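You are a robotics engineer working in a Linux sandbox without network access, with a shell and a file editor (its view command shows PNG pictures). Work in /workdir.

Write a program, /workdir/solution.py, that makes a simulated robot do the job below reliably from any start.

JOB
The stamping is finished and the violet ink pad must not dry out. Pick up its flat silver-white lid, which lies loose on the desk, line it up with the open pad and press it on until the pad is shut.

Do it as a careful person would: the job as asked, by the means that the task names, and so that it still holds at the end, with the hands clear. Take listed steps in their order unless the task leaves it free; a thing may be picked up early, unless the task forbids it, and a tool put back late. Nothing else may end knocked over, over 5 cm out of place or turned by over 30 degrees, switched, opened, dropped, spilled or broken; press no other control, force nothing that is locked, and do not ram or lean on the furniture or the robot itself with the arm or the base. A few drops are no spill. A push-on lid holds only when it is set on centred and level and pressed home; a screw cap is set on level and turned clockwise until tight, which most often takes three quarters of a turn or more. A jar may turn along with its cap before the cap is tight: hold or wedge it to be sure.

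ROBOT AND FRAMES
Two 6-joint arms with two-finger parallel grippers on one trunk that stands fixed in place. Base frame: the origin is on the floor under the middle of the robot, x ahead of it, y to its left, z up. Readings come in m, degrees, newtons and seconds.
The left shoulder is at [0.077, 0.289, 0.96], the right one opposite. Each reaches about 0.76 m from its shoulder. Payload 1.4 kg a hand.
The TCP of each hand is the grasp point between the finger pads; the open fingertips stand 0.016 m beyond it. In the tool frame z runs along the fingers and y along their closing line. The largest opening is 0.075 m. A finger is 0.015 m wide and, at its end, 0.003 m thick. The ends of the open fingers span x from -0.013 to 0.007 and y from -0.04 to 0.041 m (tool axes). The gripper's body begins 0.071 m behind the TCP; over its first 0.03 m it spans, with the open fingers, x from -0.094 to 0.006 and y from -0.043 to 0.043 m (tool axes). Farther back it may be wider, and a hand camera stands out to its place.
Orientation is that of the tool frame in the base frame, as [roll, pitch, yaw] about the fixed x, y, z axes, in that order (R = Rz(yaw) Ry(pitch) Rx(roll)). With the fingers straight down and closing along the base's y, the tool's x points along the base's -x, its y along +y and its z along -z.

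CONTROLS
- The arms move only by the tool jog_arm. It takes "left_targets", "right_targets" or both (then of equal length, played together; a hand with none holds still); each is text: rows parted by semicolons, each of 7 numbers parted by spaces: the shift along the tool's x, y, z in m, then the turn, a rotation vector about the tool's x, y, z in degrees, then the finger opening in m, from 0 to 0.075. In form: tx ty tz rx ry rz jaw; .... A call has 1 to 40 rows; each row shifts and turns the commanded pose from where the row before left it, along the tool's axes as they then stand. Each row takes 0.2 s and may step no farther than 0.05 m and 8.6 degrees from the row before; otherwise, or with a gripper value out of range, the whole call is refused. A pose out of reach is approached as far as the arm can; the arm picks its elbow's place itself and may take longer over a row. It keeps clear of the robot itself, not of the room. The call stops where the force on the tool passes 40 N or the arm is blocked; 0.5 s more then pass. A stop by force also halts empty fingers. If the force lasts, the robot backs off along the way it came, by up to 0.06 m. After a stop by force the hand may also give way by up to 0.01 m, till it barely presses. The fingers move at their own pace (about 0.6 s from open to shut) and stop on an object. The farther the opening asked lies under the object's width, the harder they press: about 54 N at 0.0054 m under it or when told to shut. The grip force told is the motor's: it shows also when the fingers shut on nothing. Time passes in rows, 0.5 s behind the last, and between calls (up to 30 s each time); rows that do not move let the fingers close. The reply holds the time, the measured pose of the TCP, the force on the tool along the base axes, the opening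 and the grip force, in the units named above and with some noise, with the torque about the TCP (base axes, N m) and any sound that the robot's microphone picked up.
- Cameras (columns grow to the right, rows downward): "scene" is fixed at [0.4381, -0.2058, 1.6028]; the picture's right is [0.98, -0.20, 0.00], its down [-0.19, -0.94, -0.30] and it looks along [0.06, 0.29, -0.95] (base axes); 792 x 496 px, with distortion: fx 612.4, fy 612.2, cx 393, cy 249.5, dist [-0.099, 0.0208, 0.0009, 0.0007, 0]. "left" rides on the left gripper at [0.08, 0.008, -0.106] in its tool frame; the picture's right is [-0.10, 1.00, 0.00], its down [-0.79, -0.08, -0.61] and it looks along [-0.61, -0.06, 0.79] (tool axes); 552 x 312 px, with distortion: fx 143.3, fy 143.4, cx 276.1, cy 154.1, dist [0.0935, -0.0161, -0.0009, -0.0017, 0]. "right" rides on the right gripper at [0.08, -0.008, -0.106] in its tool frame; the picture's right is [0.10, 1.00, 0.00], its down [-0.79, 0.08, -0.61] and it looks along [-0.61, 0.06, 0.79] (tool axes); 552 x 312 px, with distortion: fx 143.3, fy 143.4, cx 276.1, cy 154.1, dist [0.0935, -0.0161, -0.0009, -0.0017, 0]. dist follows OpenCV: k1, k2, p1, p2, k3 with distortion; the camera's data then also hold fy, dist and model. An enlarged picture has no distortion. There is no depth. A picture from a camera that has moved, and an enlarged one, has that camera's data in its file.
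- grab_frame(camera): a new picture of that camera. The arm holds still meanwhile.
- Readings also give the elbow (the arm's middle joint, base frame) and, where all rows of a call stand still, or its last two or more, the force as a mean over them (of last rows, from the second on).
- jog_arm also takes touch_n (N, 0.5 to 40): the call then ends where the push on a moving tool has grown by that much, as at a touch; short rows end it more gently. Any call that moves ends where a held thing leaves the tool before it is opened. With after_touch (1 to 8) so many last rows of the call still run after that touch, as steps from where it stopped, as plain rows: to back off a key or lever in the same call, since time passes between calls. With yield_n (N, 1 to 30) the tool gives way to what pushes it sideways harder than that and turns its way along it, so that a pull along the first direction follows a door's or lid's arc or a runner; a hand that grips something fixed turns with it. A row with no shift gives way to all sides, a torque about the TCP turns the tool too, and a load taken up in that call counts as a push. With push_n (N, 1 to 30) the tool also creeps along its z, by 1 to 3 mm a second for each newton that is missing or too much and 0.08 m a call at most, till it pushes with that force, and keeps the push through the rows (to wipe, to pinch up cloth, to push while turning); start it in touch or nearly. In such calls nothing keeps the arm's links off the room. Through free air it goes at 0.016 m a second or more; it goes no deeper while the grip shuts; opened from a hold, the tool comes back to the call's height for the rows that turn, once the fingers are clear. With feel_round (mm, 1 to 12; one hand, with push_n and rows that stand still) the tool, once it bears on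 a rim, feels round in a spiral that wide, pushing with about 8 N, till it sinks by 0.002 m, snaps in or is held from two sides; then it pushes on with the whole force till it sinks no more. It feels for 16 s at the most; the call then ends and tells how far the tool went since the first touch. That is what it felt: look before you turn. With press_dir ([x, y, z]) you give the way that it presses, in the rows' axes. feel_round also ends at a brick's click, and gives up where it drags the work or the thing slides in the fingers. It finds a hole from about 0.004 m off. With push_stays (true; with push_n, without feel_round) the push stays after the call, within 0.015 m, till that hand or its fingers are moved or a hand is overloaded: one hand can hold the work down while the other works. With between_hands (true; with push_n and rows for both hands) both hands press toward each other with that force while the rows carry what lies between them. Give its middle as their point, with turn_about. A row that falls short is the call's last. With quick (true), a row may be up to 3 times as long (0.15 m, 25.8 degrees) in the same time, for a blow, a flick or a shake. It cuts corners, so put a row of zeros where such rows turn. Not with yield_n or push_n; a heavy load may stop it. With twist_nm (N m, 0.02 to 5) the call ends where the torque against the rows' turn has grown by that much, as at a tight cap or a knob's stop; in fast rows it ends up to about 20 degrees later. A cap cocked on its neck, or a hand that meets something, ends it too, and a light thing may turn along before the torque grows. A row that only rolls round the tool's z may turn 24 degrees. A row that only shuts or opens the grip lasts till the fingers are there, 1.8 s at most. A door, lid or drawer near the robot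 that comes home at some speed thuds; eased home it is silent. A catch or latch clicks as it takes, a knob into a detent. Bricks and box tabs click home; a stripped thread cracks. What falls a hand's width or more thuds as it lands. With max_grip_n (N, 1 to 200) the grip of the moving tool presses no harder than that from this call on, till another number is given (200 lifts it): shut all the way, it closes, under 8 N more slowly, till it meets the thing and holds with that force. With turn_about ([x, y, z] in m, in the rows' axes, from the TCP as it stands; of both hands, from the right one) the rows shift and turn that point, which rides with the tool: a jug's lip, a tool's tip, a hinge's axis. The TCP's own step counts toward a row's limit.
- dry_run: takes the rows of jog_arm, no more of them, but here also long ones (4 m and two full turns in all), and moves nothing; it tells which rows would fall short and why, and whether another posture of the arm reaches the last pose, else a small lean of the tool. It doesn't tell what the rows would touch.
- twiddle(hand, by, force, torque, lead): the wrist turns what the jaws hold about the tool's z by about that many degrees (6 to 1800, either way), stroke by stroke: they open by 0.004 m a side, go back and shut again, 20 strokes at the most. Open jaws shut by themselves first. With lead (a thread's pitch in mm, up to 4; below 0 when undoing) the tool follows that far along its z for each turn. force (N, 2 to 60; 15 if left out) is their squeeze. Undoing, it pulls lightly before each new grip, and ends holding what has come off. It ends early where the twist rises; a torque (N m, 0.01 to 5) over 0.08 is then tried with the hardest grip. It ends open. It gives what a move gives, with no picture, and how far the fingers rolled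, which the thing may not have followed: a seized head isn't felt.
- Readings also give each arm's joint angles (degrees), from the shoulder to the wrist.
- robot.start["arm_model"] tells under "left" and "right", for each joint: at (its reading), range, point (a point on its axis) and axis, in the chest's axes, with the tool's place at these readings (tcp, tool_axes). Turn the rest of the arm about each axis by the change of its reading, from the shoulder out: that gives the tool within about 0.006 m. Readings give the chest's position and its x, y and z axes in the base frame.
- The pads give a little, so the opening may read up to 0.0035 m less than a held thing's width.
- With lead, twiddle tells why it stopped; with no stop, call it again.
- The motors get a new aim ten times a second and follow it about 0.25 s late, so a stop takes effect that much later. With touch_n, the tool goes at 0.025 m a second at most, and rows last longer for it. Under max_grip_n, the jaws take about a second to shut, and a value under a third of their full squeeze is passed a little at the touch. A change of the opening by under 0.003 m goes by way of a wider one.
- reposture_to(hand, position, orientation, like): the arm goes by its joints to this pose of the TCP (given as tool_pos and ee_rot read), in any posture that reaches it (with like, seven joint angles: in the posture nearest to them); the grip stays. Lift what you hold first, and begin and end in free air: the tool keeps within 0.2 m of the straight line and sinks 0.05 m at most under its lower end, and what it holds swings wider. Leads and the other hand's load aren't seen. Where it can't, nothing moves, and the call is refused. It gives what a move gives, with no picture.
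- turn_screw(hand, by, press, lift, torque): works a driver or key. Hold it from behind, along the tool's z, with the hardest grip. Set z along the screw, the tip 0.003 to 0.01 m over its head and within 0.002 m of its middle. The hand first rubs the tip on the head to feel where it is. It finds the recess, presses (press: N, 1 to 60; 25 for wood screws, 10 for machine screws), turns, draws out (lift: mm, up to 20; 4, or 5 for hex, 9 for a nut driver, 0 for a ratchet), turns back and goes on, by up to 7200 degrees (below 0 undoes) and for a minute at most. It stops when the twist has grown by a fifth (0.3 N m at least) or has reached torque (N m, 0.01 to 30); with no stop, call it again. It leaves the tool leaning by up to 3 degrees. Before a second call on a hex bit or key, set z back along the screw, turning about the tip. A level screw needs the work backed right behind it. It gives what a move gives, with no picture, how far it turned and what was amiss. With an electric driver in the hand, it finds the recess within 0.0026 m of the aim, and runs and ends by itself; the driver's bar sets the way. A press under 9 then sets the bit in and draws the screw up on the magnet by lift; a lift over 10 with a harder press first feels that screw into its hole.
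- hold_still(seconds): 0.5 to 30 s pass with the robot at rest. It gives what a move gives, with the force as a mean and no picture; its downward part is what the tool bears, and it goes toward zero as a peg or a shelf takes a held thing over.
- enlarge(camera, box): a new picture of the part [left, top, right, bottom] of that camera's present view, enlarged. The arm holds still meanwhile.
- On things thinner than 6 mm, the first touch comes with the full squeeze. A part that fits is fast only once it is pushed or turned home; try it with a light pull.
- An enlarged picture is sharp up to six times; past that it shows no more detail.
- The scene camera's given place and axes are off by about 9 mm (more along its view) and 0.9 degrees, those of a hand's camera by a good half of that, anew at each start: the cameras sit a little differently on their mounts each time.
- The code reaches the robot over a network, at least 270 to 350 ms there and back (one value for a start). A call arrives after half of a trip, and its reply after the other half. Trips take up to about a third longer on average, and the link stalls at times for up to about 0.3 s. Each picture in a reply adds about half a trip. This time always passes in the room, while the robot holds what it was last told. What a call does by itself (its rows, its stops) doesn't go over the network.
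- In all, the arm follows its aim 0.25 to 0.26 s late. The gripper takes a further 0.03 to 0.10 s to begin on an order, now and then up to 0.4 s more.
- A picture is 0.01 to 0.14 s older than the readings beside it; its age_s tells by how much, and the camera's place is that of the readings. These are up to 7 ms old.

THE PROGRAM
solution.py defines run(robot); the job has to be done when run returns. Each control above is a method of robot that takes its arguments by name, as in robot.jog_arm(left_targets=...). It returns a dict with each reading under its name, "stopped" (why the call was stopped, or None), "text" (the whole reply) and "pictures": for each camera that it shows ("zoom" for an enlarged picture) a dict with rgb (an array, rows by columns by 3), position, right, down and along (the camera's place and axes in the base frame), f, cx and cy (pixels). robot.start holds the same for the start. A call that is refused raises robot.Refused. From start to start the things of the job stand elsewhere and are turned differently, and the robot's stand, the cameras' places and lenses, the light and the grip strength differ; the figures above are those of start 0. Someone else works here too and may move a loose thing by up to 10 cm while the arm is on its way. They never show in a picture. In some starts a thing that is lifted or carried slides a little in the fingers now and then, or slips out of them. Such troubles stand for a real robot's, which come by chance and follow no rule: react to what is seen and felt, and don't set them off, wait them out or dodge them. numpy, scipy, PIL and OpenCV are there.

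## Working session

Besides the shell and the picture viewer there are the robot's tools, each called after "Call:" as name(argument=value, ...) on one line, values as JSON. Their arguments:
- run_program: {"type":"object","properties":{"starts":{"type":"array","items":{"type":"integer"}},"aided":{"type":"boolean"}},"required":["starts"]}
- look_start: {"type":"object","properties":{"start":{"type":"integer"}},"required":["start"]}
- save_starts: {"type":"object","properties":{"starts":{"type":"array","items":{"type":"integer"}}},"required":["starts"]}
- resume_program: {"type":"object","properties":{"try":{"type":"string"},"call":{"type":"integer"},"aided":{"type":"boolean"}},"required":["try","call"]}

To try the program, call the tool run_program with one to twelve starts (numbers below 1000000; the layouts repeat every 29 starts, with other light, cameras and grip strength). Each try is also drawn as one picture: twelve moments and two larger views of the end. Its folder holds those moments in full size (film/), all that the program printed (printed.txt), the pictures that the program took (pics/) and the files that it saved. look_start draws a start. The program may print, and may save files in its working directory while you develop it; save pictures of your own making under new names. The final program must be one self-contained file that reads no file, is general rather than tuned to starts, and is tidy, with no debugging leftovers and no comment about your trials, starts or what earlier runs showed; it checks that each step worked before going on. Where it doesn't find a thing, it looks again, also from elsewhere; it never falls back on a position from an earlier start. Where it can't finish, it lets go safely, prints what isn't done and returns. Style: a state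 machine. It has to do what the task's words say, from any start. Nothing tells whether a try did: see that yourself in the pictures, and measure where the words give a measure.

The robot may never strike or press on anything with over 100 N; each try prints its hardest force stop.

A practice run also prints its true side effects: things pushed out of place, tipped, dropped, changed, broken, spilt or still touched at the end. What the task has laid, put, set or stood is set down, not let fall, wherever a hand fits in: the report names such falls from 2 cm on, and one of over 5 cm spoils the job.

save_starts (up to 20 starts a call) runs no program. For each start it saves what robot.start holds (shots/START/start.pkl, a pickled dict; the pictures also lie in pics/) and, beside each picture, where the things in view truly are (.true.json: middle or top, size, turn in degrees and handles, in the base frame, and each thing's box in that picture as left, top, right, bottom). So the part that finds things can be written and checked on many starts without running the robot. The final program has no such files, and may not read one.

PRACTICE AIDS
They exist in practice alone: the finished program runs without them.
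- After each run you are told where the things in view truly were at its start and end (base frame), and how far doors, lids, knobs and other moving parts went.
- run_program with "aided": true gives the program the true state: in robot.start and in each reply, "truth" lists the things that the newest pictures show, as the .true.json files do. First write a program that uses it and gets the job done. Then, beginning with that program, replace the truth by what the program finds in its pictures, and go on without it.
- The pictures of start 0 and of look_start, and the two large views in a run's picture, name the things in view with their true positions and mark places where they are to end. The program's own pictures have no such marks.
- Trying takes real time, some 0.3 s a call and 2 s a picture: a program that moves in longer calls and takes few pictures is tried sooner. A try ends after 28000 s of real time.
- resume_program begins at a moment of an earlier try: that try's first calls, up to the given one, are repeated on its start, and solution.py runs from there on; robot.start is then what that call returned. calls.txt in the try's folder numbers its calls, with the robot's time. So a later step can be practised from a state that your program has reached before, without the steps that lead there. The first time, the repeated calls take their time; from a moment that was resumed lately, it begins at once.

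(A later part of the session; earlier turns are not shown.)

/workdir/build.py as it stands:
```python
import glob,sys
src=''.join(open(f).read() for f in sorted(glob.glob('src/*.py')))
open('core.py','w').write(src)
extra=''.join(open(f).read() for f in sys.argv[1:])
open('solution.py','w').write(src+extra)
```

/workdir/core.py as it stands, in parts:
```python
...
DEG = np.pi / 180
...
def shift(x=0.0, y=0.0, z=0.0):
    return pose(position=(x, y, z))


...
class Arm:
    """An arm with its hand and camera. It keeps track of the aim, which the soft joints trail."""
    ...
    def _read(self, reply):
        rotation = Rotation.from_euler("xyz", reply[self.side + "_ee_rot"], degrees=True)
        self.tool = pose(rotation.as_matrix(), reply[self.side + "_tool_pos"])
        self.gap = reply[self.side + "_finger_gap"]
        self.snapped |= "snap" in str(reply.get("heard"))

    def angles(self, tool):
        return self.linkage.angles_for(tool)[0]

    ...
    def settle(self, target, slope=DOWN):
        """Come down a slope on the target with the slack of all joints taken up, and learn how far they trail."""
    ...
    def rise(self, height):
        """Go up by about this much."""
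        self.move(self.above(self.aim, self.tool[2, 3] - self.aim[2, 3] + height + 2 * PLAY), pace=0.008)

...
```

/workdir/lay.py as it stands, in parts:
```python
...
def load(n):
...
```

```bash
cd /workdir && python3 build.py && md5sum solution.py && cat runs/045_start0/log.txt | cut -c1-220 | head -120
```

```text
2ab3855693c57afa2de6f4aa0136b40d  solution.py
SURVEY t=0
   1 lid [549.4 27.2 764.0 -0.3 0.5 -0.1] s0.85 n268  vio(657 -58 766 y123 t0)
   2 pad [677.1 -63.3 776.0 0.0 -1.0 -57.7] s0.91 n98  vio(657 -58 766 y123 t0)
PLAN t=4
   PLAN fetch left t50 a-41 h-38 s-0.49
APPROACH t=4
   CAL True [-1.1 4.9 2.7 -0.1 0.0 -0.3]
   3 pad [655.8 -59.4 757.8 -2.0 0.2 -57.4] s0.88 n105 tip [-57.7 17.7 75.0 50.0] vio(657 -58 766 y123 t0) lid(530 30 766 y0 t0)
   4 pad [655.8 -59.2 757.9 -1.9 0.3 -57.5] s0.88 n105 tip [-57.7 17.7 74.9 50.0] vio(657 -58 766 y123 t0) lid(530 30 766 y0 t0)
PLAN t=23
   PLAN fetch left t49 a-41 h-37 s-0.01
APPROACH t=23
   5 pad [656.2 -59.6 757.8 -1.9 0.2 -57.5] s0.85 n103 tip [-65.3 -2.3 83.5 50.1] vio(657 -58 766 y123 t0) lid(530 30 766 y0 t0)
   6 pad [656.4 -59.6 757.9 -1.9 0.2 -57.5] s0.85 n103 tip [-65.4 -2.4 83.4 50.1] vio(657 -58 766 y123 t0) lid(530 30 766 y0 t0)
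FETCH t=30
      trail [-0.1 0.7 -0.1 -0.2 -0.4 -0.1] sense [-1  1  1 -1 -1 -1] arr 
   7 pad [658.5 -56.1 757.8 -1.9 0.3 -57.2] s0.89 n103 tip [-42.5 -9.8 62.7 49.4] vio(657 -58 766 y123 t0) lid(530 30 766 y0 t0)
      trail [-0.2 0.6 0.4 -0.7 -0.4 -0.1] sense [-1  1  1 -1 -1 -1] arr 
   8 pad [659.0 -56.2 757.6 -1.9 0.3 -57.3] s0.86 n109 tip [-43.3 -5.4 29.6 48.9] vio(657 -58 766 y123 t0) lid(530 30 766 y0 t0)
      trail [-0.2 1.1 -0.4 -0.1 -0.4 -0.2] sense [-1  1  1 -1 -1 -1] arr 
   9 pad [660.0 -56.6 757.9 -2.0 0.2 -57.3] s0.82 n117 tip [-42.7 -2.7 7.6 49.4] vio(657 -58 766 y123 t0) lid(530 30 766 y0 t0)
      trail [-0.1 1.3 -0.8 0.2 -0.4 -0.1] sense [-1  1  1 -1 -1 -1] arr 
   10 pad [660.8 -56.8 758.9 -2.0 0.1 -57.2] s0.83 n119 tip [-42.2 -2.1 1.0 48.9] vio(657 -58 766 y123 t0) lid(530 30 766 y0 t0)
      trail [-0.1 1.3 -0.9 0.3 -0.3 -0.2] sense [-1  1  1 -1 -1 -1] arr 
   11 pad [660.6 -56.7 758.4 -2.0 0.1 -57.2] s0.80 n119 tip [-40.9 -2.6 2.4 49.1] vio(657 -58 766 y123 t0) lid(530 30 766 y0 t0)
   FINGERS gap 63.4 room 13 F [0.0 0.0 0.0]
   FINGERS gap 75.0 room 41 F [0.0 0.0 0.0]
SURVEY t=60
   12 lid [549.7 26.3 766.9 -1.0 -1.1 -0.5] s0.85 n268 tip [-355.1 225.0 224.8 -1.2] vio(627 -37 766 y143 t0)
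   13 pad [646.7 -41.6 775.4 -0.4 -0.9 -37.7] s0.88 n98 tip [-539.7 -42.5 213.2 -0.5] vio(627 -37 766 y143 t0)
PLAN t=68
   PLAN shut left t42 a-30 h-38 s0.10
APPROACH t=68
   14 pad [627.0 -37.0 756.6 -1.7 0.7 -37.4] s0.92 n101  vio(627 -37 766 y143 t0) lid(530 30 766 y0 t0)
   15 pad [627.1 -37.0 756.7 -1.8 0.7 -37.4] s0.92 n101  vio(627 -37 766 y143 t0) lid(530 30 766 y0 t0)
   16 lid [530.1 29.2 755.2 -0.6 1.5 0.4] s0.80 n242 tip [-58.3 -0.9 79.4 43.7] vio(627 -37 766 y143 t0) lid(530 30 766 y0 t0)
   17 lid [530.3 29.2 755.2 -0.6 1.5 0.4] s0.81 n242 tip [-58.5 -0.9 79.4 43.7] vio(627 -37 766 y143 t0) lid(530 30 766 y0 t0)
GRASP t=92
      trail [-0.1 1.0 -0.3 -0.0 -0.4 -0.3] sense [-1  1  1 -1 -1 -1] arr 
   18 lid [531.4 31.2 755.5 -0.6 1.6 0.6] s0.80 n242 tip [-29.4 -4.0 59.1 42.2] vio(627 -37 766 y143 t0) lid(530 30 766 y0 t0)
      trail [-0.1 0.9 0.0 -0.4 -0.4 -0.3] sense [-1  1  1 -1 -1 -1] arr 
   19 lid [531.8 31.2 755.4 -0.7 1.5 0.6] s0.82 n242 tip [-31.1 -0.5 33.0 41.6] vio(627 -37 766 y143 t0) lid(530 30 766 y0 t0)
      trail [-0.1 0.7 0.1 -0.3 -0.4 -0.3] sense [-1  1  1 -1 -1 -1] arr 
   20 lid [532.6 30.7 755.4 -0.6 1.3 0.6] s0.77 n218 tip [-30.1 -0.3 9.2 41.9] vio(627 -37 766 y143 t0) lid(530 30 766 y0 t0)
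   FINGERS gap 58.4 room 65 F [0.0 0.0 0.0]
   21 lid [532.4 30.4 756.2 -0.9 1.5 0.2] s0.77 n198 tip [-30.2 0.0 8.0 42.1] 
   22 lid [526.3 36.3 783.9 0.5 2.7 1.0] s0.76 n197 tip [-30.3 -0.2 8.0 42.0] 
CARRY t=116
   23 lid [636.7 -45.0 804.3 -1.5 0.6 -37.2] s0.82 n198 tip [-30.3 -0.1 8.0 42.0] 
   24 pad [628.4 -35.0 757.4 -1.8 0.6 -37.2] s0.88 n70 WALL [12.3 -4.5 46.9 0.3 0.0 0.1] T[11.8 -4.7 47.0 0.0] 
ALIGN t=125
      trail [0.2 0.8 -0.6 -0.1 -0.4 0.2] sense [ 1  1 -1 -1 -1  1] arr [-4.5 1.0 -5.6]
   25 lid [626.3 -31.0 786.8 -2.0 1.3 -37.1] s0.77 n180 tip [-30.4 -0.1 8.0 42.0] 
   25 pad [627.2 -37.2 757.7 -1.8 0.6 -37.4] s0.85 n44 WALL [-4.8 3.2 29.7 -0.2 0.7 0.4] T[-5.0 2.7 30.0 1.0] 
      trail [0.3 1.1 -1.1 0.0 -0.4 0.3] sense [ 1  1 -1 -1 -1  1] arr [-2.2 0.4 -0.8]
   26 lid [626.5 -35.3 783.8 -1.8 0.8 -37.5] s0.77 n183 tip [-30.6 -0.1 8.1 42.0] 
   26 pad [627.4 -37.9 758.0 -1.8 0.6 -37.4] s0.85 n41 WALL [-2.6 0.8 26.0 0.0 0.2 -0.1] T[-3.2 0.3 26.0 0.0] 
      trail [0.2 0.9 -0.7 -0.4 -0.2 0.4] sense [ 1  1 -1 -1 -1  1] arr [-0.3 -0.8 -0.9]
   27 lid [627.3 -37.8 784.1 -1.9 0.9 -37.7] s0.77 n182 tip [-30.5 -0.1 8.1 42.0] 
   27 pad [627.3 -37.9 757.8 -1.8 0.6 -37.5] s0.84 n43 WALL [-0.3 -0.6 26.6 -0.1 0.3 -0.2] T[-0.6 -1.5 27.0 0.0] 
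      trail [0.2 0.8 -0.7 -0.4 -0.3 0.3] sense [ 1  1 -1 -1 -1  1] arr [-0.5 -0.3 -1.0]
   28 lid [621.7 -33.3 774.4 -1.7 -1.8 -37.1] s0.78 n189 tip [-30.6 -0.0 8.1 42.0] 
   28 pad [627.2 -37.8 757.5 -1.8 0.5 -37.5] s0.72 n29 WALL [-7.3 -0.5 14.8 0.0 -2.3 0.3] T[-9.2 -1.7 18.0 2.0] 
SEAT t=142
   STOPPED stopped in row 16 (left hand): the arm was blocked; the commanded pose is now the measured one
   UPSET stopped in row 16 (left hand): the arm was blocked; the commanded pose is now the measured one
TRIAL tip8.1 | hov[-7.3 -0.3 16.8 0.0 -2.3 0.3] T[-9.2 -1.7 18.0 2.0] F0 p0 | lev[2.8 -1.5 6.5 -1.0] T[-1.4 -2.1 8.0 1.0] F0 p3 | fail[4.6 -0.6 7.3 -0.9] T[0.0 -2.3 7.0 1.0] F0 p3 | fail[5.3 0.2 6.2 -1.3] T[0.6 -3.1 6.0 
RECOVER t=162
PUT_BACK t=163
   FINGERS gap 75.0 room 70 F [0.0 0.0 0.0]
SURVEY t=173
   29 lid [564.4 83.9 769.8 -5.0 -0.5 -1.4] s0.83 n269 tip [-373.4 143.6 244.2 -4.7] vio(578 18 766 y165 t0)
   30 pad [597.6 15.1 772.7 -0.4 -0.6 -15.6] s0.81 n92  vio(578 18 766 y165 t0)
PLAN t=180
   PLAN shut left t36 a-5 h-16 s0.42
APPROACH t=180
   31 pad [577.4 20.6 757.1 -1.1 1.2 -14.9] s0.90 n91  vio(578 18 766 y165 t0) lid(545 88 768 y-1 t4)
   32 pad [577.6 20.5 757.0 -1.1 1.2 -14.9] s0.86 n101  vio(578 18 766 y165 t0) lid(545 88 768 y-1 t4)
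   33 lid [545.1 89.2 756.8 -4.1 1.5 -0.3] s0.86 n242 tip [-39.5 -4.0 73.0 34.2] vio(578 18 766 y165 t0) lid(545 88 768 y-1 t4)
   34 lid [544.9 89.0 756.6 -4.2 2.0 -0.4] s0.82 n242 tip [-39.9 -4.0 72.8 34.7] vio(578 18 766 y165 t0) lid(545 88 768 y-1 t4)
GRASP t=203
      trail [0.1 -0.1 1.2 -2.0 -0.4 0.1] sense [ 1  1  1 -1 -1  1] arr 
   35 lid [544.2 86.0 758.0 -4.2 1.6 -0.6] s0.85 n242 tip [-10.2 0.9 53.6 32.8] vio(578 18 766 y165 t0) lid(545 88 768 y-1 t4)
      trail [0.1 -0.1 1.4 -2.0 -0.5 0.2] sense [ 1  1  1 -1 -1  1] arr 
   36 lid [544.6 86.5 757.3 -4.2 1.9 -0.7] s0.82 n242 tip [-14.6 1.3 31.4 34.2] vio(578 18 766 y165 t0) lid(545 88 768 y-1 t4)
      trail [0.1 -0.0 1.4 -2.0 -0.6 0.1] sense [ 1  1  1 -1 -1  1] arr 
   37 lid [545.4 86.3 757.4 -4.2 1.4 -0.6] s0.82 n233 tip [-17.2 5.7 5.8 33.0] vio(578 18 766 y165 t0) lid(545 88 768 y-1 t4)
      trail [-0.0 0.1 1.0 -2.0 -0.6 0.1] sense [ 1  1  1 -1 -1  1] arr 
   38 lid [547.6 90.7 755.3 -0.6 1.3 0.2] s0.80 n239 tip [-18.1 0.5 5.7 33.6] vio(578 18 766 y165 t0) lid(546 92 766 y0 t0)
      trail [0.0 0.1 1.3 -2.0 -0.5 0.0] sense [ 1  1  1 -1 -1  1] arr 
   39 lid [547.1 90.7 755.7 -0.9 1.5 -0.2] s0.81 n233 tip [-13.1 3.9 5.3 33.9] vio(578 18 766 y165 t0) lid(546 92 766 y0 t0)
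      trail [0.1 -0.0 1.6 -2.0 -0.4 -0.0] sense [ 1  1  1 -1 -1  1] arr 
   40 lid [551.1 100.6 755.4 -0.9 1.4 0.3] s0.81 n232 tip [-19.0 -4.6 3.8 33.2] vio(578 18 766 y165 t0) lid(550 102 766 y0 t0)
      trail [0.1 0.1 1.6 -2.0 -0.4 0.0] sense [ 1  1  1 -1 -1  1] arr 
   41 lid [557.1 111.5 756.3 -0.8 1.4 0.3] s0.80 n232 tip [-23.2 -4.7 2.8 33.2] vio(579 18 766 y165 t0) lid(557 113 766 y0 t0)
   FINGERS gap 58.6 room 63 F [0.0 0.0 0.0]
   42 lid [558.0 106.7 755.8 -0.5 1.5 1.9] s0.81 n216 tip [-24.2 -0.1 2.7 33.3] 
   FINGERS gap 74.6 room 63 F [0.0 0.0 0.0]
GRASP t=244
      trail [0.0 -0.4 2.0 -2.0 -0.6 0.1] sense [ 1  1  1 -1 -1  1] arr 
   43 lid [556.9 106.4 755.6 -0.5 2.1 1.7] s0.79 n242 tip [-14.7 4.2 51.3 33.9] vio(579 18 766 y165 t0) lid(557 107 766 y1 t0)
      trail [0.1 -0.2 1.7 -2.0 -0.5 0.2] sense [ 1  1  1 -1 -1  1] arr 
   44 lid [557.1 106.0 755.7 -0.5 1.8 1.6] s0.81 n242 tip [-17.9 6.1 28.4 33.1] vio(579 18 766 y165 t0) lid(557 107 766 y1 t0)
      trail [-0.1 0.1 1.6 -2.0 -0.3 0.0] sense [ 1  1  1 -1 -1  1] arr 
   45 lid [559.9 103.8 755.2 -0.9 1.5 1.5] s0.24 n235 tip [-17.5 3.9 11.1 33.7] vio(579 18 766 y165 t0) lid(559 101 777 y1 t26)
   45 lid [561.6 104.1 765.7 23.8 0.7 2.5] s0.51 n264 tip [-18.8 4.1 -1.1 30.2] vio(579 18 766 y165 t0) lid(559 101 777 y1 t26)
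      trail [-0.1 0.2 1.9 -2.0 -0.1 -0.2] sense [ 1  1  1 -1 -1  1] arr 
   46 lid [560.8 112.5 764.4 24.3 0.0 1.1] s0.16 n235 tip [-11.3 -5.1 12.6 33.2] vio(579 18 766 y165 t0) lid(559 64 789 y181 t119)
   46 lid [546.8 87.7 783.3 32.4 11.3 12.3] s0.25 n214 tip [7.8 7.2 -14.2 48.3] vio(579 18 766 y165 t0) lid(559 64 789 y181 t119)
   UPSET the lid is not where it was
RECOVER t=261
   FINGERS gap 74.9 room 36 F [0.0 0.0 0.0]
SURVEY t=266
   47 lid [523.1 13.0 753.3 -0.1 0.8 -2.8] s0.09 n267 tip [-342.7 228.1 240.3 -2.8] vio(579 18 766 y165 t0)
   48 lid [372.5 320.7 761.1 -0.8 -1.7 -54.1] s0.09 n291 tip [-45.8 -183.9 235.6 -4.3] vio(579 18 766 y165 t0)
   49 lid [473.1 -262.2 762.4 -0.1 0.1 -67.3] s0.01 n95 tip [-587.2 -56.5 234.5 -3.5] vio(579 18 766 y165 t0)
   50 pad [598.1 14.3 773.1 -0.2 -0.4 -15.4] s0.61 n98  vio(579 18 766 y165 t0)
   51 pad [605.6 15.2 759.6 -0.1 0.2 35.9] s0.09 n98  vio(579 18 766 y165 t0)
   CAL True [-0.1 -0.1 0.2 -0.0 0.0 0.1]
   52 lid [303.0 -86.6 760.2 -0.1 -1.4 78.8] s0.49 n126 tip [200.1 -122.6 105.9 10.9] vio(579 18 766 y165 t0) lid(556 65 775 y173 t161)
```

View /workdir/runs/045_start0/film.png

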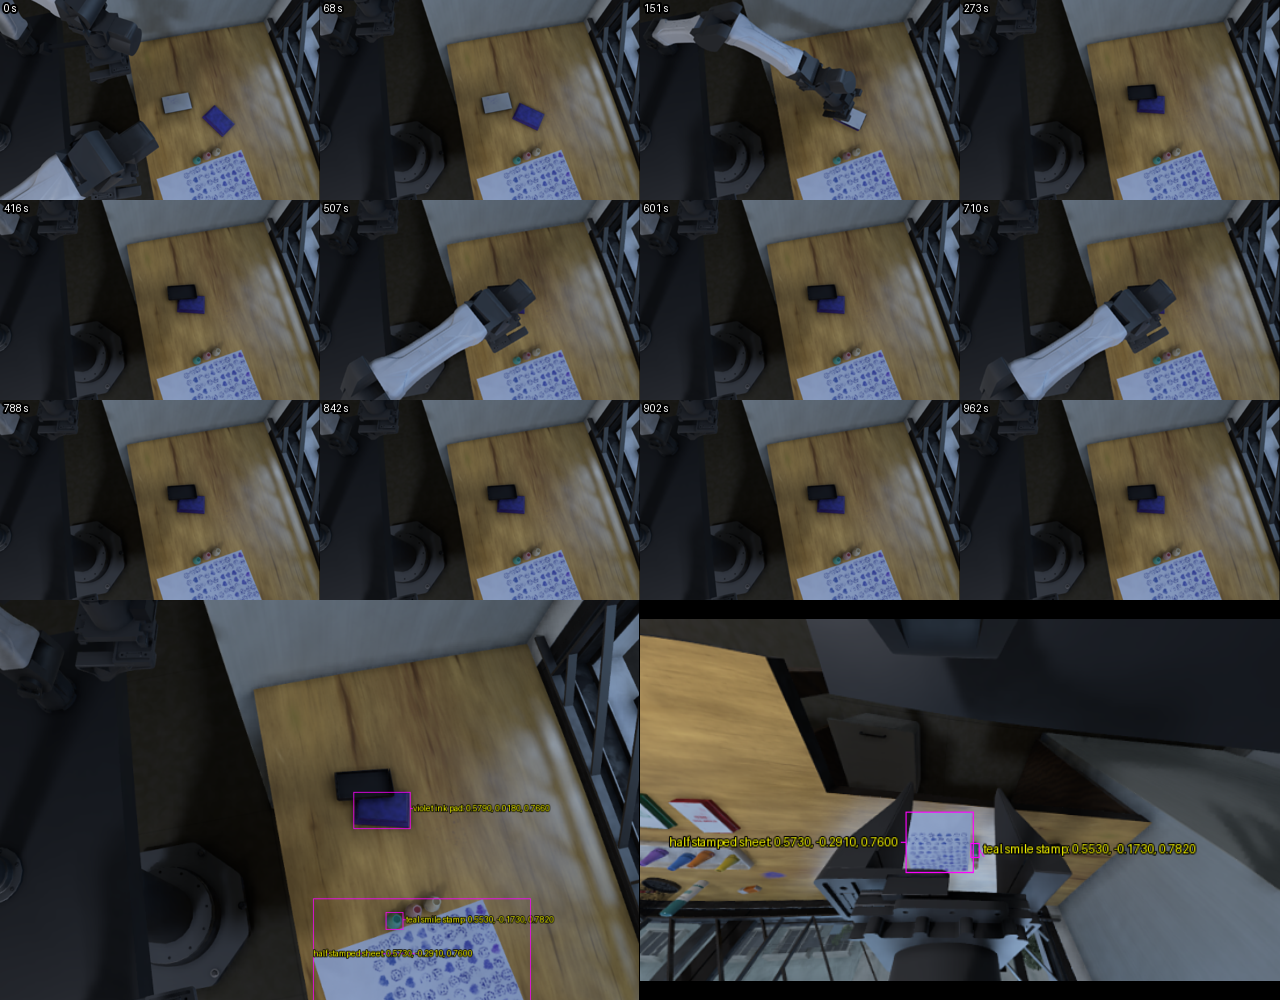

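```bash
cd /workdir && grep TRIAL runs/045_start0/log.txt; ls runs/045_start0 | grep -v '^d' ; sed -n 60,95p runs/045_start0/calls.txt | cut -c1-330
```

```text
TRIAL tip8.1 | hov[-7.3 -0.3 16.8 0.0 -2.3 0.3] T[-9.2 -1.7 18.0 2.0] F0 p0 | lev[2.8 -1.5 6.5 -1.0] T[-1.4 -2.1 8.0 1.0] F0 p3 | fail[4.6 -0.6 7.3 -0.9] T[0.0 -2.3 7.0 1.0] F0 p3 | fail[5.3 0.2 6.2 -1.3] T[0.6 -3.1 6.0 1.0] F0 p4
calls.txt
film
film.png
log.txt
pics
printed.txt
solution.py
60 116.1 s enlarge
61 119.8 s jog_arm
62 120.2 s enlarge
63 121.3 s grab_frame
64 123.6 s enlarge
65 125.3 s jog_arm
66 128.4 s jog_arm
67 128.8 s enlarge
68 132.9 s jog_arm
69 133.3 s enlarge
70 137.6 s jog_arm
71 137.9 s enlarge
72 141.9 s jog_arm
73 142.2 s enlarge
74 145.8 s jog_arm
75 147.2 s jog_arm
76 151.4 s jog_arm
77 157.7 s jog_arm
78 161.7 s jog_arm
79 163.4 s jog_arm
80 166.6 s jog_arm
81 169.6 s jog_arm
82 171.2 s jog_arm
83 173.4 s jog_arm
84 174.9 s jog_arm
85 178.6 s jog_arm
86 179.7 s jog_arm
87 180.1 s grab_frame
88 184.4 s enlarge
89 185.8 s grab_frame
90 190.0 s enlarge
91 191.4 s grab_frame
92 195.8 s jog_arm
93 197.1 s jog_arm
94 197.4 s grab_frame
95 199.3 s enlarge
```

```bash
cd /workdir && cat runs/045_start29/log.txt | cut -c1-200 | grep -v trail | sed -n 18,80p; cat runs/045_start29/printed.txt | tail -5
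```

```text
   9 pad [661.1 -57.4 757.9 -1.5 0.3 -57.1] s0.79 n118 tip [-43.3 -3.6 6.2 48.8] vio(657 -58 766 y123 t0) lid(530 30 766 y0 t0)
   10 pad [661.6 -58.1 757.2 -1.7 0.4 -57.1] s0.76 n117 tip [-42.6 -2.0 2.2 48.7] vio(657 -58 766 y123 t0) lid(530 30 766 y0 t0)
   FINGERS gap 63.0 room 12 F [0.0 0.0 0.0]
   FINGERS gap 75.0 room 40 F [0.0 0.0 0.0]
SURVEY t=59
   11 lid [550.4 35.1 744.2 0.2 0.1 -1.2] s0.89 n267 tip [-362.4 215.7 234.3 0.4] vio(627 -40 766 y142 t0)
   12 pad [648.3 -36.2 745.3 1.2 0.7 -39.3] s0.86 n98 tip [-541.4 -56.5 228.8 0.4] vio(627 -40 766 y142 t0)
PLAN t=66
   PLAN shut left t42 a-30 h-39 s0.03
APPROACH t=66
   13 pad [627.6 -40.9 756.5 -1.4 0.8 -38.4] s0.81 n102  vio(627 -40 766 y142 t0) lid(530 30 766 y0 t0)
   14 pad [627.6 -40.9 756.6 -1.4 0.8 -38.4] s0.82 n104  vio(627 -40 766 y142 t0) lid(530 30 766 y0 t0)
   15 lid [532.7 29.4 752.9 -0.2 1.3 0.4] s0.67 n242 tip [-59.2 0.7 80.5 43.6] vio(693 15 766 y141 t0) lid(530 30 766 y0 t0)
   16 lid [533.0 29.4 752.8 -0.3 1.2 0.4] s0.67 n242 tip [-59.4 0.6 80.6 43.5] vio(693 15 766 y141 t0) lid(530 30 766 y0 t0)
GRASP t=91
   17 lid [533.9 31.3 754.2 -0.3 1.2 0.5] s0.68 n242 tip [-31.7 -2.9 56.3 42.0] vio(693 15 766 y141 t0) lid(530 30 766 y0 t0)
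   18 lid [533.5 30.9 754.4 -0.4 1.1 0.3] s0.66 n242 tip [-29.6 0.3 33.7 42.1] vio(693 15 766 y141 t0) lid(530 30 766 y0 t0)
   19 lid [533.2 30.6 755.5 -0.5 1.3 0.0] s0.62 n212 tip [-30.5 1.2 8.4 42.1] vio(693 15 766 y141 t0) lid(530 30 766 y0 t0)
   FINGERS gap 58.5 room 65 F [0.0 0.0 0.0]
   20 lid [533.3 32.2 756.0 -0.2 1.5 0.6] s0.66 n182 tip [-30.5 -0.2 7.8 42.2] 
   21 lid [527.1 36.7 783.3 0.8 3.0 0.3] s0.70 n182 tip [-30.9 -0.2 7.9 42.2] 
CARRY t=115
   22 lid [637.3 -48.8 803.5 -1.4 0.7 -38.2] s0.73 n183 tip [-31.5 -0.0 8.1 42.1] 
   23 pad [699.3 17.7 753.3 -2.1 -0.0 -40.4] s0.68 n104 WALL [-4.1 -94.4 47.4 0.7 0.6 2.2] T[-4.8 -88.5 46.0 0.0] 
PUT_BACK t=119
   FINGERS gap 75.0 room 65 F [0.0 0.0 0.0]
SURVEY t=133
   24 lid [566.5 35.1 744.0 0.1 0.0 -1.7] s0.90 n267 tip [-381.7 214.6 237.9 0.2] vio(693 15 766 y141 t0)
   25 pad [715.9 17.6 745.7 1.3 0.8 -40.3] s0.85 n98  vio(693 15 766 y141 t0)
PLAN t=139
   PLAN shut left t42 a-30 h-40 s-0.64
WITHDRAW t=139
Not done: the pad is not shut (the parts are out of reach).
SP (fetch left t50 a-41 h-39 s-0.13) approach plan (fetch left t49 a-41 h-38 s-0.01) approach fetch SP (shut left t42 a-30 h-39 s0.03) AG carry put_back SP (shut left t42 a-30 h-40 s-0.64) withdraw t=154
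```

View /workdir/runs/045_start29/film.png

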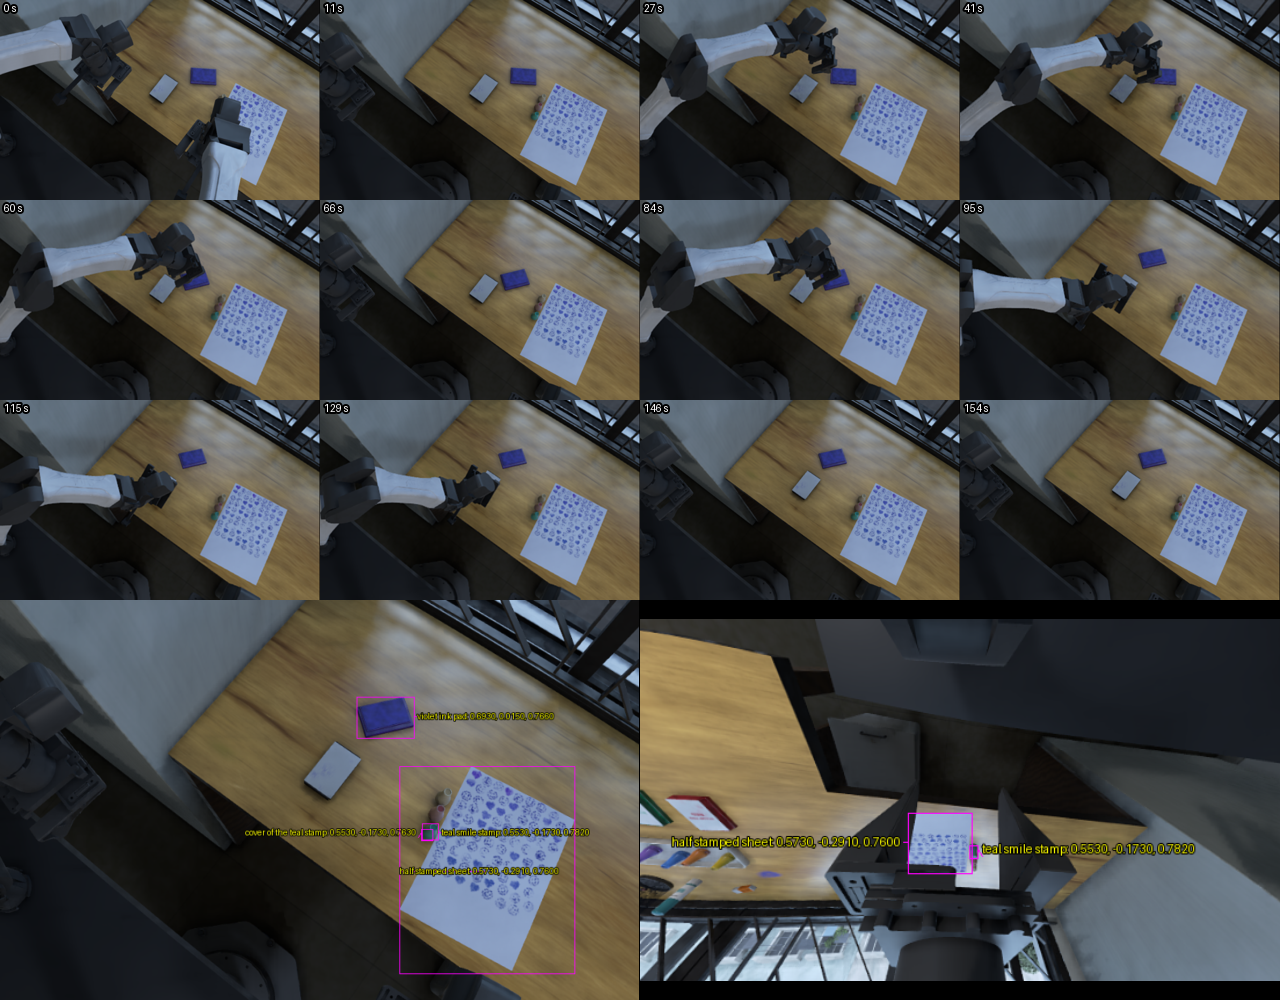

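```bash
cd /workdir && grep -H "STOPPED" runs/*/log.txt | cut -c1-200; echo; grep -H TRIAL runs/0[2-4]*/log.txt | awk '{n=gsub(/fail/,"fail"); s=gsub(/SNAP/,"SNAP"); split($0,a,"_"); print substr(a[1],6), n, s}' | sort | uniq -c
```

```text
runs/016_start21/log.txt:   STOPPED stopped in row 6 (right hand): the arm was blocked; the commanded pose is now the measured one
runs/016_start22/log.txt:   STOPPED stopped in row 6 (left hand): the held thing left the tool; the commanded pose is now the measured one
runs/018_start17/log.txt:   STOPPED stopped in row 1 (right hand): the force on the tool passed its limit at 40 N (the readings are from after the stop); the commanded pose is now the measured one
runs/018_start17/log.txt:   STOPPED stopped in row 4 (right hand): the force on the tool passed its limit at 40 N (the readings are from after the stop); the commanded pose is now the measured one
runs/018_start17/log.txt:   STOPPED stopped in row 3 (right hand): the force on the tool passed its limit at 40 N (the readings are from after the stop); the commanded pose is now the measured one
runs/018_start17/log.txt:   STOPPED stopped in row 4 (right hand): the force on the tool passed its limit at 40 N (the readings are from after the stop); the commanded pose is now the measured one
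runs/018_start17/log.txt:   STOPPED stopped in row 4 (right hand): the force on the tool passed its limit at 40 N (the readings are from after the stop); the commanded pose is now the measured one
runs/018_start17/log.txt:   STOPPED stopped in row 4 (right hand): the force on the tool passed its limit at 40 N (the readings are from after the stop); the commanded pose is now the measured one
runs/018_start17/log.txt:   STOPPED stopped in row 3 (right hand): the force on the tool passed its limit at 40 N (the readings are from after the stop); the commanded pose is now the measured one
runs/018_start17/log.txt:   STOPPED stopped in row 4 (right hand): the force on the tool passed its limit at 40 N (the readings are from after the stop); the commanded pose is now the measured one
runs/018_start17/log.txt:   STOPPED stopped in row 4 (right hand): the force on the tool passed its limit at 40 N (the readings are from after the stop); the commanded pose is now the measured one
runs/018_start17/log.txt:   STOPPED stopped in row 4 (right hand): the force on the tool passed its limit at 40 N (the readings are from after the stop); the commanded pose is now the measured one
runs/018_start17/log.txt:   STOPPED stopped in row 4 (right hand): the force on the tool passed its limit at 40 N (the readings are from after the stop); the commanded pose is now the measured one
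runs/018_start17/log.txt:   STOPPED stopped in row 4 (right hand): the force on the tool passed its limit at 40 N (the readings are from after the stop); the commanded pose is now the measured one
runs/018_start17/log.txt:   STOPPED stopped in row 4 (right hand): the force on the tool passed its limit at 40 N (the readings are from after the stop); the commanded pose is now the measured one
runs/018_start17/log.txt:   STOPPED stopped in row 3 (right hand): the force on the tool passed its limit at 40 N (the readings are from after the stop); the commanded pose is now the measured one
runs/045_start0/log.txt:   STOPPED stopped in row 16 (left hand): the arm was blocked; the commanded pose is now the measured one

      2 021 0 1
      1 021 1 1
      1 021 2 0
      2 022 0 1
      2 022 1 1
      9 023 0 1
      3 023 1 1
     13 023 2 0
      5 025 0 1
      1 025 1 1
      2 025 2 0
      7 026 0 1
      1 026 1 1
      8 027 0 1
      2 027 1 1
      3 027 2 0
     12 030 0 1
     10 031 0 1
      2 031 1 1
      1 031 3 0
      2 045 0 1
      1 045 2 0
```

```bash
cd /workdir && grep -H TRIAL runs/0[2-4]*/log.txt | grep "fail.*fail" | cut -c6-330 | tail -30; cat ed.py
```

```text
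021_start17/log.txt:TRIAL tip7.3 | hov[-8.3 0.2 17.2 0.0 -1.2 0.1] T[-7.1 0.5 15.0 3.0] F2 p0 | down[5.5 3.6 9.2 -2.3] T[2.0 2.2 7.0 1.0] F2 p4 | fail[7.2 3.6 7.9 -2.3] T[1.9 1.2 6.0 2.0] F3 p6 | down[7.2 3.6 7.9 -2.3] T[1.9 1.2 6.0 2.0] F3 p6 | fail[7.5 3.1 7.0 -2.3] T[2.9 0.2 6.0 3.0] F1 p6
023_start25/log.txt:TRIAL tip8.4 | hov[-7.2 -0.0 16.7 0.2 -1.2 0.2] T[-6.7 0.0 15.0 2.0] F0 p0 | down[4.8 -0.5 9.1 -2.2] T[2.3 0.1 8.0 1.0] F3 p4 | fail[5.1 0.1 6.9 -2.1] T[3.1 0.5 6.0 2.0] F2 p4 | down[5.1 0.1 6.9 -2.1] T[3.1 0.5 6.0 2.0] F2 p4 | fail[7.0 -0.4 5.7 -2.5] T[3.1 0.5 6.0 2.0] F2 p4
023_start25/log.txt:TRIAL tip6.2 | hov[-6.7 0.3 16.3 -0.1 -1.3 -0.0] T[-6.2 1.2 15.0 1.0] F1 p0 | down[4.4 0.1 9.0 -2.4] T[3.2 0.6 8.0 1.0] F3 p2 | fail[5.5 0.7 7.0 -2.4] T[3.2 0.6 6.0 2.0] F2 p3 | down[5.5 0.7 7.0 -2.4] T[3.2 0.6 6.0 2.0] F2 p3 | fail[6.4 0.6 5.9 -2.8] T[3.2 0.6 6.0 3.0] F2 p4
023_start25/log.txt:TRIAL tip8.3 | hov[-6.5 -0.4 16.6 0.2 -1.4 0.1] T[-5.7 0.2 15.0 1.0] F1 p0 | down[4.0 -0.0 9.5 -2.4] T[2.4 0.2 8.0 1.0] F2 p4 | fail[4.9 0.4 7.3 -2.3] T[3.2 0.7 6.0 2.0] F3 p4 | down[4.9 0.4 7.3 -2.3] T[3.2 0.7 6.0 2.0] F3 p4 | fail[5.9 -0.2 6.0 -2.5] T[2.4 0.2 6.0 3.0] F1 p4
023_start25/log.txt:TRIAL tip6.1 | hov[-6.8 -0.1 16.4 -0.1 -1.5 -0.1] T[-5.6 -0.0 15.0 1.0] F2 p0 | down[3.0 0.2 8.8 -2.3] T[3.3 0.8 8.0 0.0] F3 p1 | fail[5.8 0.7 7.0 -2.5] T[2.4 0.3 6.0 2.0] F3 p4 | down[5.8 0.7 7.0 -2.5] T[2.4 0.3 6.0 2.0] F3 p4 | fail[6.1 -0.9 5.9 -2.6] T[3.3 0.8 6.0 3.0] F1 p4
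023_start25/log.txt:TRIAL tip8.2 | hov[-7.7 -0.1 15.7 0.1 -1.3 0.3] T[-7.0 0.2 14.0 1.0] F1 p0 | down[3.8 0.6 9.2 -2.2] T[2.5 0.3 8.0 1.0] F3 p2 | fail[5.7 0.2 7.3 -2.1] T[2.5 0.3 6.0 2.0] F2 p4 | down[5.7 0.2 7.3 -2.1] T[2.5 0.3 6.0 2.0] F2 p4 | fail[6.6 0.1 6.0 -2.5] T[3.3 0.9 6.0 3.0] F1 p4
023_start38/log.txt:TRIAL tip7.9 | hov[-6.8 0.1 17.1 -0.1 -1.6 0.0] T[-5.5 -0.5 15.0 2.0] F0 p0 | down[4.5 1.2 9.6 -2.5] T[3.0 0.3 7.0 1.0] F3 p1 | fail[5.1 0.8 7.8 -2.2] T[2.3 -0.3 6.0 3.0] F2 p2 | down[5.1 0.8 7.8 -2.2] T[2.3 -0.3 6.0 3.0] F2 p2 | fail[6.0 1.0 6.8 -2.3] T[3.0 0.3 6.0 3.0] F2 p3
023_start38/log.txt:TRIAL tip6.5 | hov[-6.6 -0.8 15.7 0.1 -1.4 0.1] T[-6.3 -1.2 14.0 2.0] F0 p0 | down[5.0 0.5 9.0 -2.2] T[3.0 0.3 7.0 1.0] F2 p2 | fail[5.5 0.4 7.6 -2.1] T[3.0 0.3 6.0 3.0] F2 p2 | down[5.5 0.4 7.6 -2.1] T[3.0 0.3 6.0 3.0] F2 p2 | fail[8.3 -0.0 7.4 -2.8] T[3.0 0.3 6.0 3.0] F2 p5
023_start44/log.txt:TRIAL tip7.4 | hov[-7.8 0.6 13.7 -0.5 -1.2 0.1] T[-8.9 0.8 14.0 3.0] F1 p0 | down[-0.8 -0.8 7.1 -1.3] T[-0.9 1.6 7.0 2.0] F2 p0 | fail[0.4 -0.1 5.1 -1.3] T[0.1 1.8 6.0 2.0] F3 p0 | down[0.4 -0.1 5.1 -1.3] T[0.1 1.8 6.0 2.0] F3 p0 | fail[1.8 0.3 5.0 -2.5] T[0.7 3.0 6.0 3.0] F0 p0
023_start44/log.txt:TRIAL tip6.2 | hov[-6.8 4.3 16.7 0.4 -1.6 -0.1] T[-8.0 5.0 17.0 2.0] F2 p0 | down[-1.9 1.0 9.0 -1.6] T[-2.9 5.2 9.0 2.0] F3 p0 | fail[-0.8 1.9 7.5 -1.4] T[-1.7 4.5 8.0 1.0] F5 p1 | down[-0.8 1.9 7.5 -1.4] T[-1.7 4.5 8.0 1.0] F5 p1 | fail[2.6 2.5 7.1 -3.4] T[-1.9 5.5 8.0 1.0] F3 p3
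023_start44/log.txt:TRIAL tip5.2 | hov[-7.5 0.0 14.5 -0.7 -1.6 -0.2] T[-8.1 0.7 15.0 2.0] F1 p0 | down[-1.2 -0.8 7.7 -1.8] T[-2.3 2.3 8.0 2.0] F4 p0 | fail[0.1 -0.0 7.3 -1.6] T[-0.2 2.8 7.0 2.0] F3 p0 | down[0.1 -0.0 7.3 -1.6] T[-0.2 2.8 7.0 2.0] F3 p0 | fail[1.8 -1.0 4.4 -2.6] T[-0.5 -0.4 4.0 0.0] F1 p3
023_start44/log.txt:TRIAL tip8.0 | hov[-6.3 1.8 14.8 0.0 -1.5 0.0] T[-6.3 2.3 15.0 2.0] F1 p0 | down[-2.2 1.2 7.3 -1.3] T[-4.4 2.8 7.0 2.0] F3 p2 | fail[-1.3 1.6 7.2 -1.4] T[-3.4 3.0 7.0 2.0] F4 p2 | down[-1.3 1.6 7.2 -1.4] T[-3.4 3.0 7.0 2.0] F4 p2 | fail[4.5 2.9 6.5 -2.4] T[-2.5 3.2 7.0 1.0] F4 p7
023_start44/log.txt:TRIAL tip7.0 | hov[-6.9 1.8 17.3 0.0 -1.6 0.0] T[-8.3 1.7 18.0 2.0] F1 p0 | down[-1.6 0.3 6.8 -1.4] T[-3.4 3.0 8.0 2.0] F5 p1 | fail[-0.6 0.7 6.3 -1.6] T[-2.2 2.3 7.0 2.0] F4 p1 | down[-0.6 0.7 6.3 -1.6] T[-2.2 2.3 7.0 2.0] F4 p1 | fail[3.6 2.5 5.4 -2.5] T[-1.3 2.5 7.0 1.0] F2 p5
023_start55/log.txt:TRIAL tip8.4 | hov[-8.1 -0.6 16.5 0.2 -1.5 0.1] T[-8.9 -0.9 18.0 3.0] F1 p0 | down[-1.1 -0.7 7.1 -1.5] T[-2.8 -0.8 8.0 3.0] F3 p1 | fail[2.9 -1.9 6.1 -1.4] T[0.0 -2.3 7.0 1.0] F2 p2 | down[2.9 -1.9 6.1 -1.4] T[0.0 -2.3 7.0 1.0] F2 p2 | fail[3.6 -0.7 0.7 -1.7] T[-0.5 0.8 4.0 0.0] F-0 p3
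025_start38/log.txt:TRIAL tip7.8 | hov[-9.6 0.5 16.4 0.0 -3.0 0.3] T[-8.8 3.3 14.0 1.0] F2 p0 | land[5.6 1.7 10.8 -3.8] T[0.4 3.3 9.0 1.0] F3 p5 | push[5.6 1.7 10.8 -3.8] T[0.4 3.3 9.0 1.0] F3 p5 | lev[10.4 1.7 9.9 -1.8] T[1.1 4.0 8.0 1.0] F1 p9 | fail[11.3 1.3 9.5 -1.6] T[1.8 3.2 8.0 1.0] F4 p9 | fail[10.6 1.2 7.8 -1.6] T[
025_start44/log.txt:TRIAL tip7.6 | hov[-7.2 0.4 17.5 0.1 -2.8 0.0] T[-7.0 1.2 17.0 3.0] F1 p0 | land[-2.8 -0.9 7.4 -2.8] T[-3.8 0.9 7.0 4.0] F2 p1 | push[2.1 -0.7 7.6 -2.8] T[-2.8 1.1 7.0 4.0] F3 p5 | lev[8.4 4.2 8.3 -1.4] T[-2.9 1.1 7.0 2.0] F2 p13 | fail[8.7 4.0 8.5 -0.9] T[-3.9 0.9 7.0 2.0] F3 p13 | fail[8.5 4.7 7.5 -1.8
027_start7/log.txt:TRIAL tip6.8 | hov[-6.9 -2.6 17.4 -0.2 -2.8 -0.1] T[-8.5 -3.4 19.0 2.0] F0 p0 | land[1.9 1.0 8.5 -3.3] T[-4.5 -2.3 10.0 3.0] F2 p4 | push[1.9 1.0 8.5 -3.3] T[-4.5 -2.3 10.0 3.0] F2 p4 | lev[3.3 1.9 5.4 -1.5] T[-2.7 -0.9 7.0 1.0] F2 p4 | fail[4.0 1.9 5.9 -1.2] T[-2.7 -0.9 7.0 1.0] F3 p4 | fail[5.2 2.0 5.2 
027_start7/log.txt:TRIAL tip6.0 | hov[-7.3 -1.9 19.2 -0.1 -2.6 -0.2] T[-9.4 -3.0 21.0 2.0] F1 p0 | land[1.8 1.4 6.4 -3.1] T[-4.0 -1.3 8.0 3.0] F3 p2 | push[1.8 1.4 6.4 -3.1] T[-4.0 -1.3 8.0 3.0] F3 p2 | lev[4.1 2.7 5.2 -1.6] T[-2.7 -0.9 7.0 1.0] F2 p4 | fail[6.4 4.0 4.7 -1.7] T[0.0 -0.1 6.0 2.0] F1 p4 | fail[5.6 2.6 2.5 -1.
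027_start7/log.txt:TRIAL tip5.1 | hov[-8.1 -0.2 18.2 -0.0 -2.7 0.0] T[-9.4 -0.7 20.0 2.0] F1 p0 | land[2.7 1.0 6.7 -3.2] T[-0.9 -1.8 9.0 3.0] F2 p1 | push[2.7 1.0 6.7 -3.2] T[-0.9 -1.8 9.0 3.0] F2 p1 | lev[5.0 2.1 5.7 -1.5] T[0.5 -1.4 7.0 1.0] F2 p3 | fail[5.0 2.7 4.4 -1.4] T[0.0 -0.1 6.0 2.0] F1 p3 | fail[5.2 2.8 3.8 -1.7]
031_start11/log.txt:TRIAL tip8.5 | hov[0.0 -19.8 17.4 0.1 -2.1 -8.0] T[-7.7 0.0 18.0 2.0] F1 p0 | land[3.4 -21.7 7.5 -2.7] T[-4.3 -1.3 9.0 3.0] F2 p0 | push[3.4 -21.7 7.5 -2.7] T[-4.3 -1.3 9.0 3.0] F2 p0 | lev[2.9 -22.5 6.7 -1.3] T[-4.3 -1.3 8.0 2.0] F1 p0 | fail[3.3 -22.0 6.2 -1.2] T[-4.3 -1.3 7.0 1.0] F3 p0 | fail[3.8 -22
045_start0/log.txt:TRIAL tip8.1 | hov[-7.3 -0.3 16.8 0.0 -2.3 0.3] T[-9.2 -1.7 18.0 2.0] F0 p0 | lev[2.8 -1.5 6.5 -1.0] T[-1.4 -2.1 8.0 1.0] F0 p3 | fail[4.6 -0.6 7.3 -0.9] T[0.0 -2.3 7.0 1.0] F0 p3 | fail[5.3 0.2 6.2 -1.3] T[0.6 -3.1 6.0 1.0] F0 p4
def sub(path, old, new):
    s=open(path).read()
    assert s.count(old)==1,(path,old,s.count(old))
    open(path,'w').write(s.replace(old,new))
def between(path, start, end, new):
    s=open(path).read()
    assert s.count(start)==1,(path,start,s.count(start))
    i=s.index(start);j=s.index(end,i)
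    open(path,'w').write(s[:i]+new+s[j:])
a,b,c,k,e,f,g=['src/%s.py'%n for n in 'a_geometry b_shapes c_vision d_kinematics e_arm f_plan g_job'.split()]
d='devlib.py'
```

```bash
cd /workdir && cat > probe6.py <<'EOF'

import pickle
np.set_printoptions(precision=1,suppress=True,linewidth=200)
def six(T): return np.r_[T[:3,3]*1e3,Rotation.from_matrix(T[:3,:3]).as_euler('xyz',degrees=True)].round(1)
def run(robot):
    print(robot.start['text']); print(list(robot.start))
    st=dict(robot.start)
    s0=pickle.load(open('/workdir/shots/0/start.pkl','rb')) if 'arm_model' not in st else st
    st.setdefault('arm_model',s0['arm_model']); st['pictures']=s0['pictures']
    robot.start=st
    arm=Arm(robot,'left'); arm.opening=0.0
    def show(t): print(t,'aim',six(arm.aim),'tool',six(arm.tool),'dq',(arm.angles(arm.aim)-arm.angles(arm.tool))/DEG)
    show('stop')
    arm.rise(0.02); show('rise')
    arm.rise(0.02); show('rise')
    for i in range(2):
        r=robot.reposture_to(hand='left',position=[float(v) for v in arm.aim[:3,3]],orientation=[float(v) for v in Rotation.from_matrix(arm.aim[:3,:3]).as_euler('xyz',degrees=True)])
        print(r['text']); arm._read(r); show('repos')
    arm.rise(0.02); show('rise')
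    t=shift(z=-0.02)@arm.aim
    for i in range(4):
        arm.settle(t); print(arm.trail/DEG); show('settle')
EOF
python3 build.py probe6.py
```

```text
(no output)
```

Call:
resume_program(try="045_start0", call=78, aided=true)

```text
start 0: the program crashed; ended at 162 s after 0 calls; force stops 0; side effects: violet pad lid is still touched; picture: runs/046_start0/film.png
truly, at the start (base frame, m): violet ink pad middle [0.657, -0.058, 0.766], turned 33.0 degrees; lid of the violet ink pad middle [0.53, 0.03, 0.766], turned -90.0 degrees; teal smile stamp middle [0.553, -0.173, 0.782], turned -90.0 degrees; pink wink stamp middle [0.588, -0.165, 0.782], turned -50.0 degrees; half stamped sheet middle [0.573, -0.291, 0.76], its own corners [[0.413, -0.205, 0.76], [0.439, -0.414, 0.76], [0.734, -0.377, 0.76], [0.708, -0.169, 0.761]], 100% lying open; cream heart stamp middle [0.621, -0.159, 0.782], turned -100.0 degrees; cover of the cream stamp middle [0.621, -0.159, 0.763], turned -100.0 degrees
truly, at the end (base frame, m): violet ink pad middle [0.633, -0.043, 0.766], turned 52.0 degrees; lid of the violet ink pad middle [0.63, -0.04, 0.774], turned -128.0 degrees; cream heart stamp middle [0.621, -0.159, 0.782], turned -100.0 degrees; cover of the cream stamp middle [0.621, -0.159, 0.763], turned -100.0 degrees; pink wink stamp middle [0.588, -0.165, 0.782], turned -50.0 degrees; teal smile stamp middle [0.553, -0.173, 0.782], turned -90.0 degrees; half stamped sheet middle [0.573, -0.291, 0.76], its own corners [[0.413, -0.205, 0.76], [0.439, -0.414, 0.76], [0.734, -0.377, 0.76], [0.708, -0.169, 0.761]], 100% lying open
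time: 161.7
left_tool_pos: [0.6067, -0.0212, 0.7919]
left_ee_rot: [179.3, 44.4, 141.2]
left_force: [-8.6, 5.0, 2.5]
left_moment: [0.01, 0.02, 0.01]
left_finger_gap: 0.0584
left_grip_force: 54.2
left_joint angles: [29.4, 64.6, 0.0, 57.3, 13.9, 84.1, -6.7]
left_elbow: [0.2847, 0.1729, 1.073]
right_tool_pos: [0.1968, -0.2791, 0.9953]
right_ee_rot: [180.0, 0.0, -175.3]
right_force: [-0.4, -0.4, -0.1]
right_moment: [0.0, -0.01, 0.01]
right_finger_gap: 0.075
right_grip_force: 0.0
right_joint angles: [7.7, -19.6, 0.0, 117.3, 82.3, 90.0, 3.0]
right_elbow: [-0.0082, -0.309, 1.209]
left joints allow a turn about the tool's z of: [110.0, -120.0]
chest position: [-0.0001, -0.0001, 0.9601]
chest axes: [[1.0, 0.0002, 0.0001], [-0.0002, 1.0, 0.0], [-0.0001, 0.0, 1.0]]
stops so far: 1
stopped in row 16 (left hand): the arm was blocked; the commanded pose is now the measured one
['stopped', 'text', 'time', 'left_tool_pos', 'left_ee_rot', 'left_force', 'left_moment', 'left_finger_gap', 'left_grip_force', 'left_joint angles', 'left_elbow', 'right_tool_pos', 'right_ee_rot', 'right_force', 'right_moment', 'right_finger_gap', 'right_grip_force', 'right_joint angles', 'right_elbow', "left joints allow a turn about the tool's z of", 'chest position', 'chest axes', 'stops so far', 'stopped in row 16 (left hand)', 'truth', 'pictures', 'arm_model']
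Traceback (most recent call last):
  File "solution.py", line 1105, in run
    arm=Arm(robot,'left'); arm.opening=0.0
  File "solution.py", line 510, in __init__
    self.linkage, self.camera = Linkage(robot.start, side), Camera(robot, side)
                                                            ~~~~~~^^^^^^^^^^^^^
  File "solution.py", line 376, in __init__
    self.robot, self.name, self.lens = robot, name, Picture(robot.start["pictures"][name])
                                                            ~~~~~~~~~~~~~~~~~~~~~~~^^^^^^
KeyError: 'left'
```

```bash
cd /workdir && ls shots | head -3; sed -i "s#s0=pickle.load(open('/workdir/shots/0/start.pkl','rb')) if 'arm_model' not in st else st#s0={'arm_model':st['arm_model'],'pictures':{n:robot.grab_frame(camera=n)['pictures'][n] for n in ['left']}}#" probe6.py && python3 build.py probe6.py
```

```text
0
1
10
```

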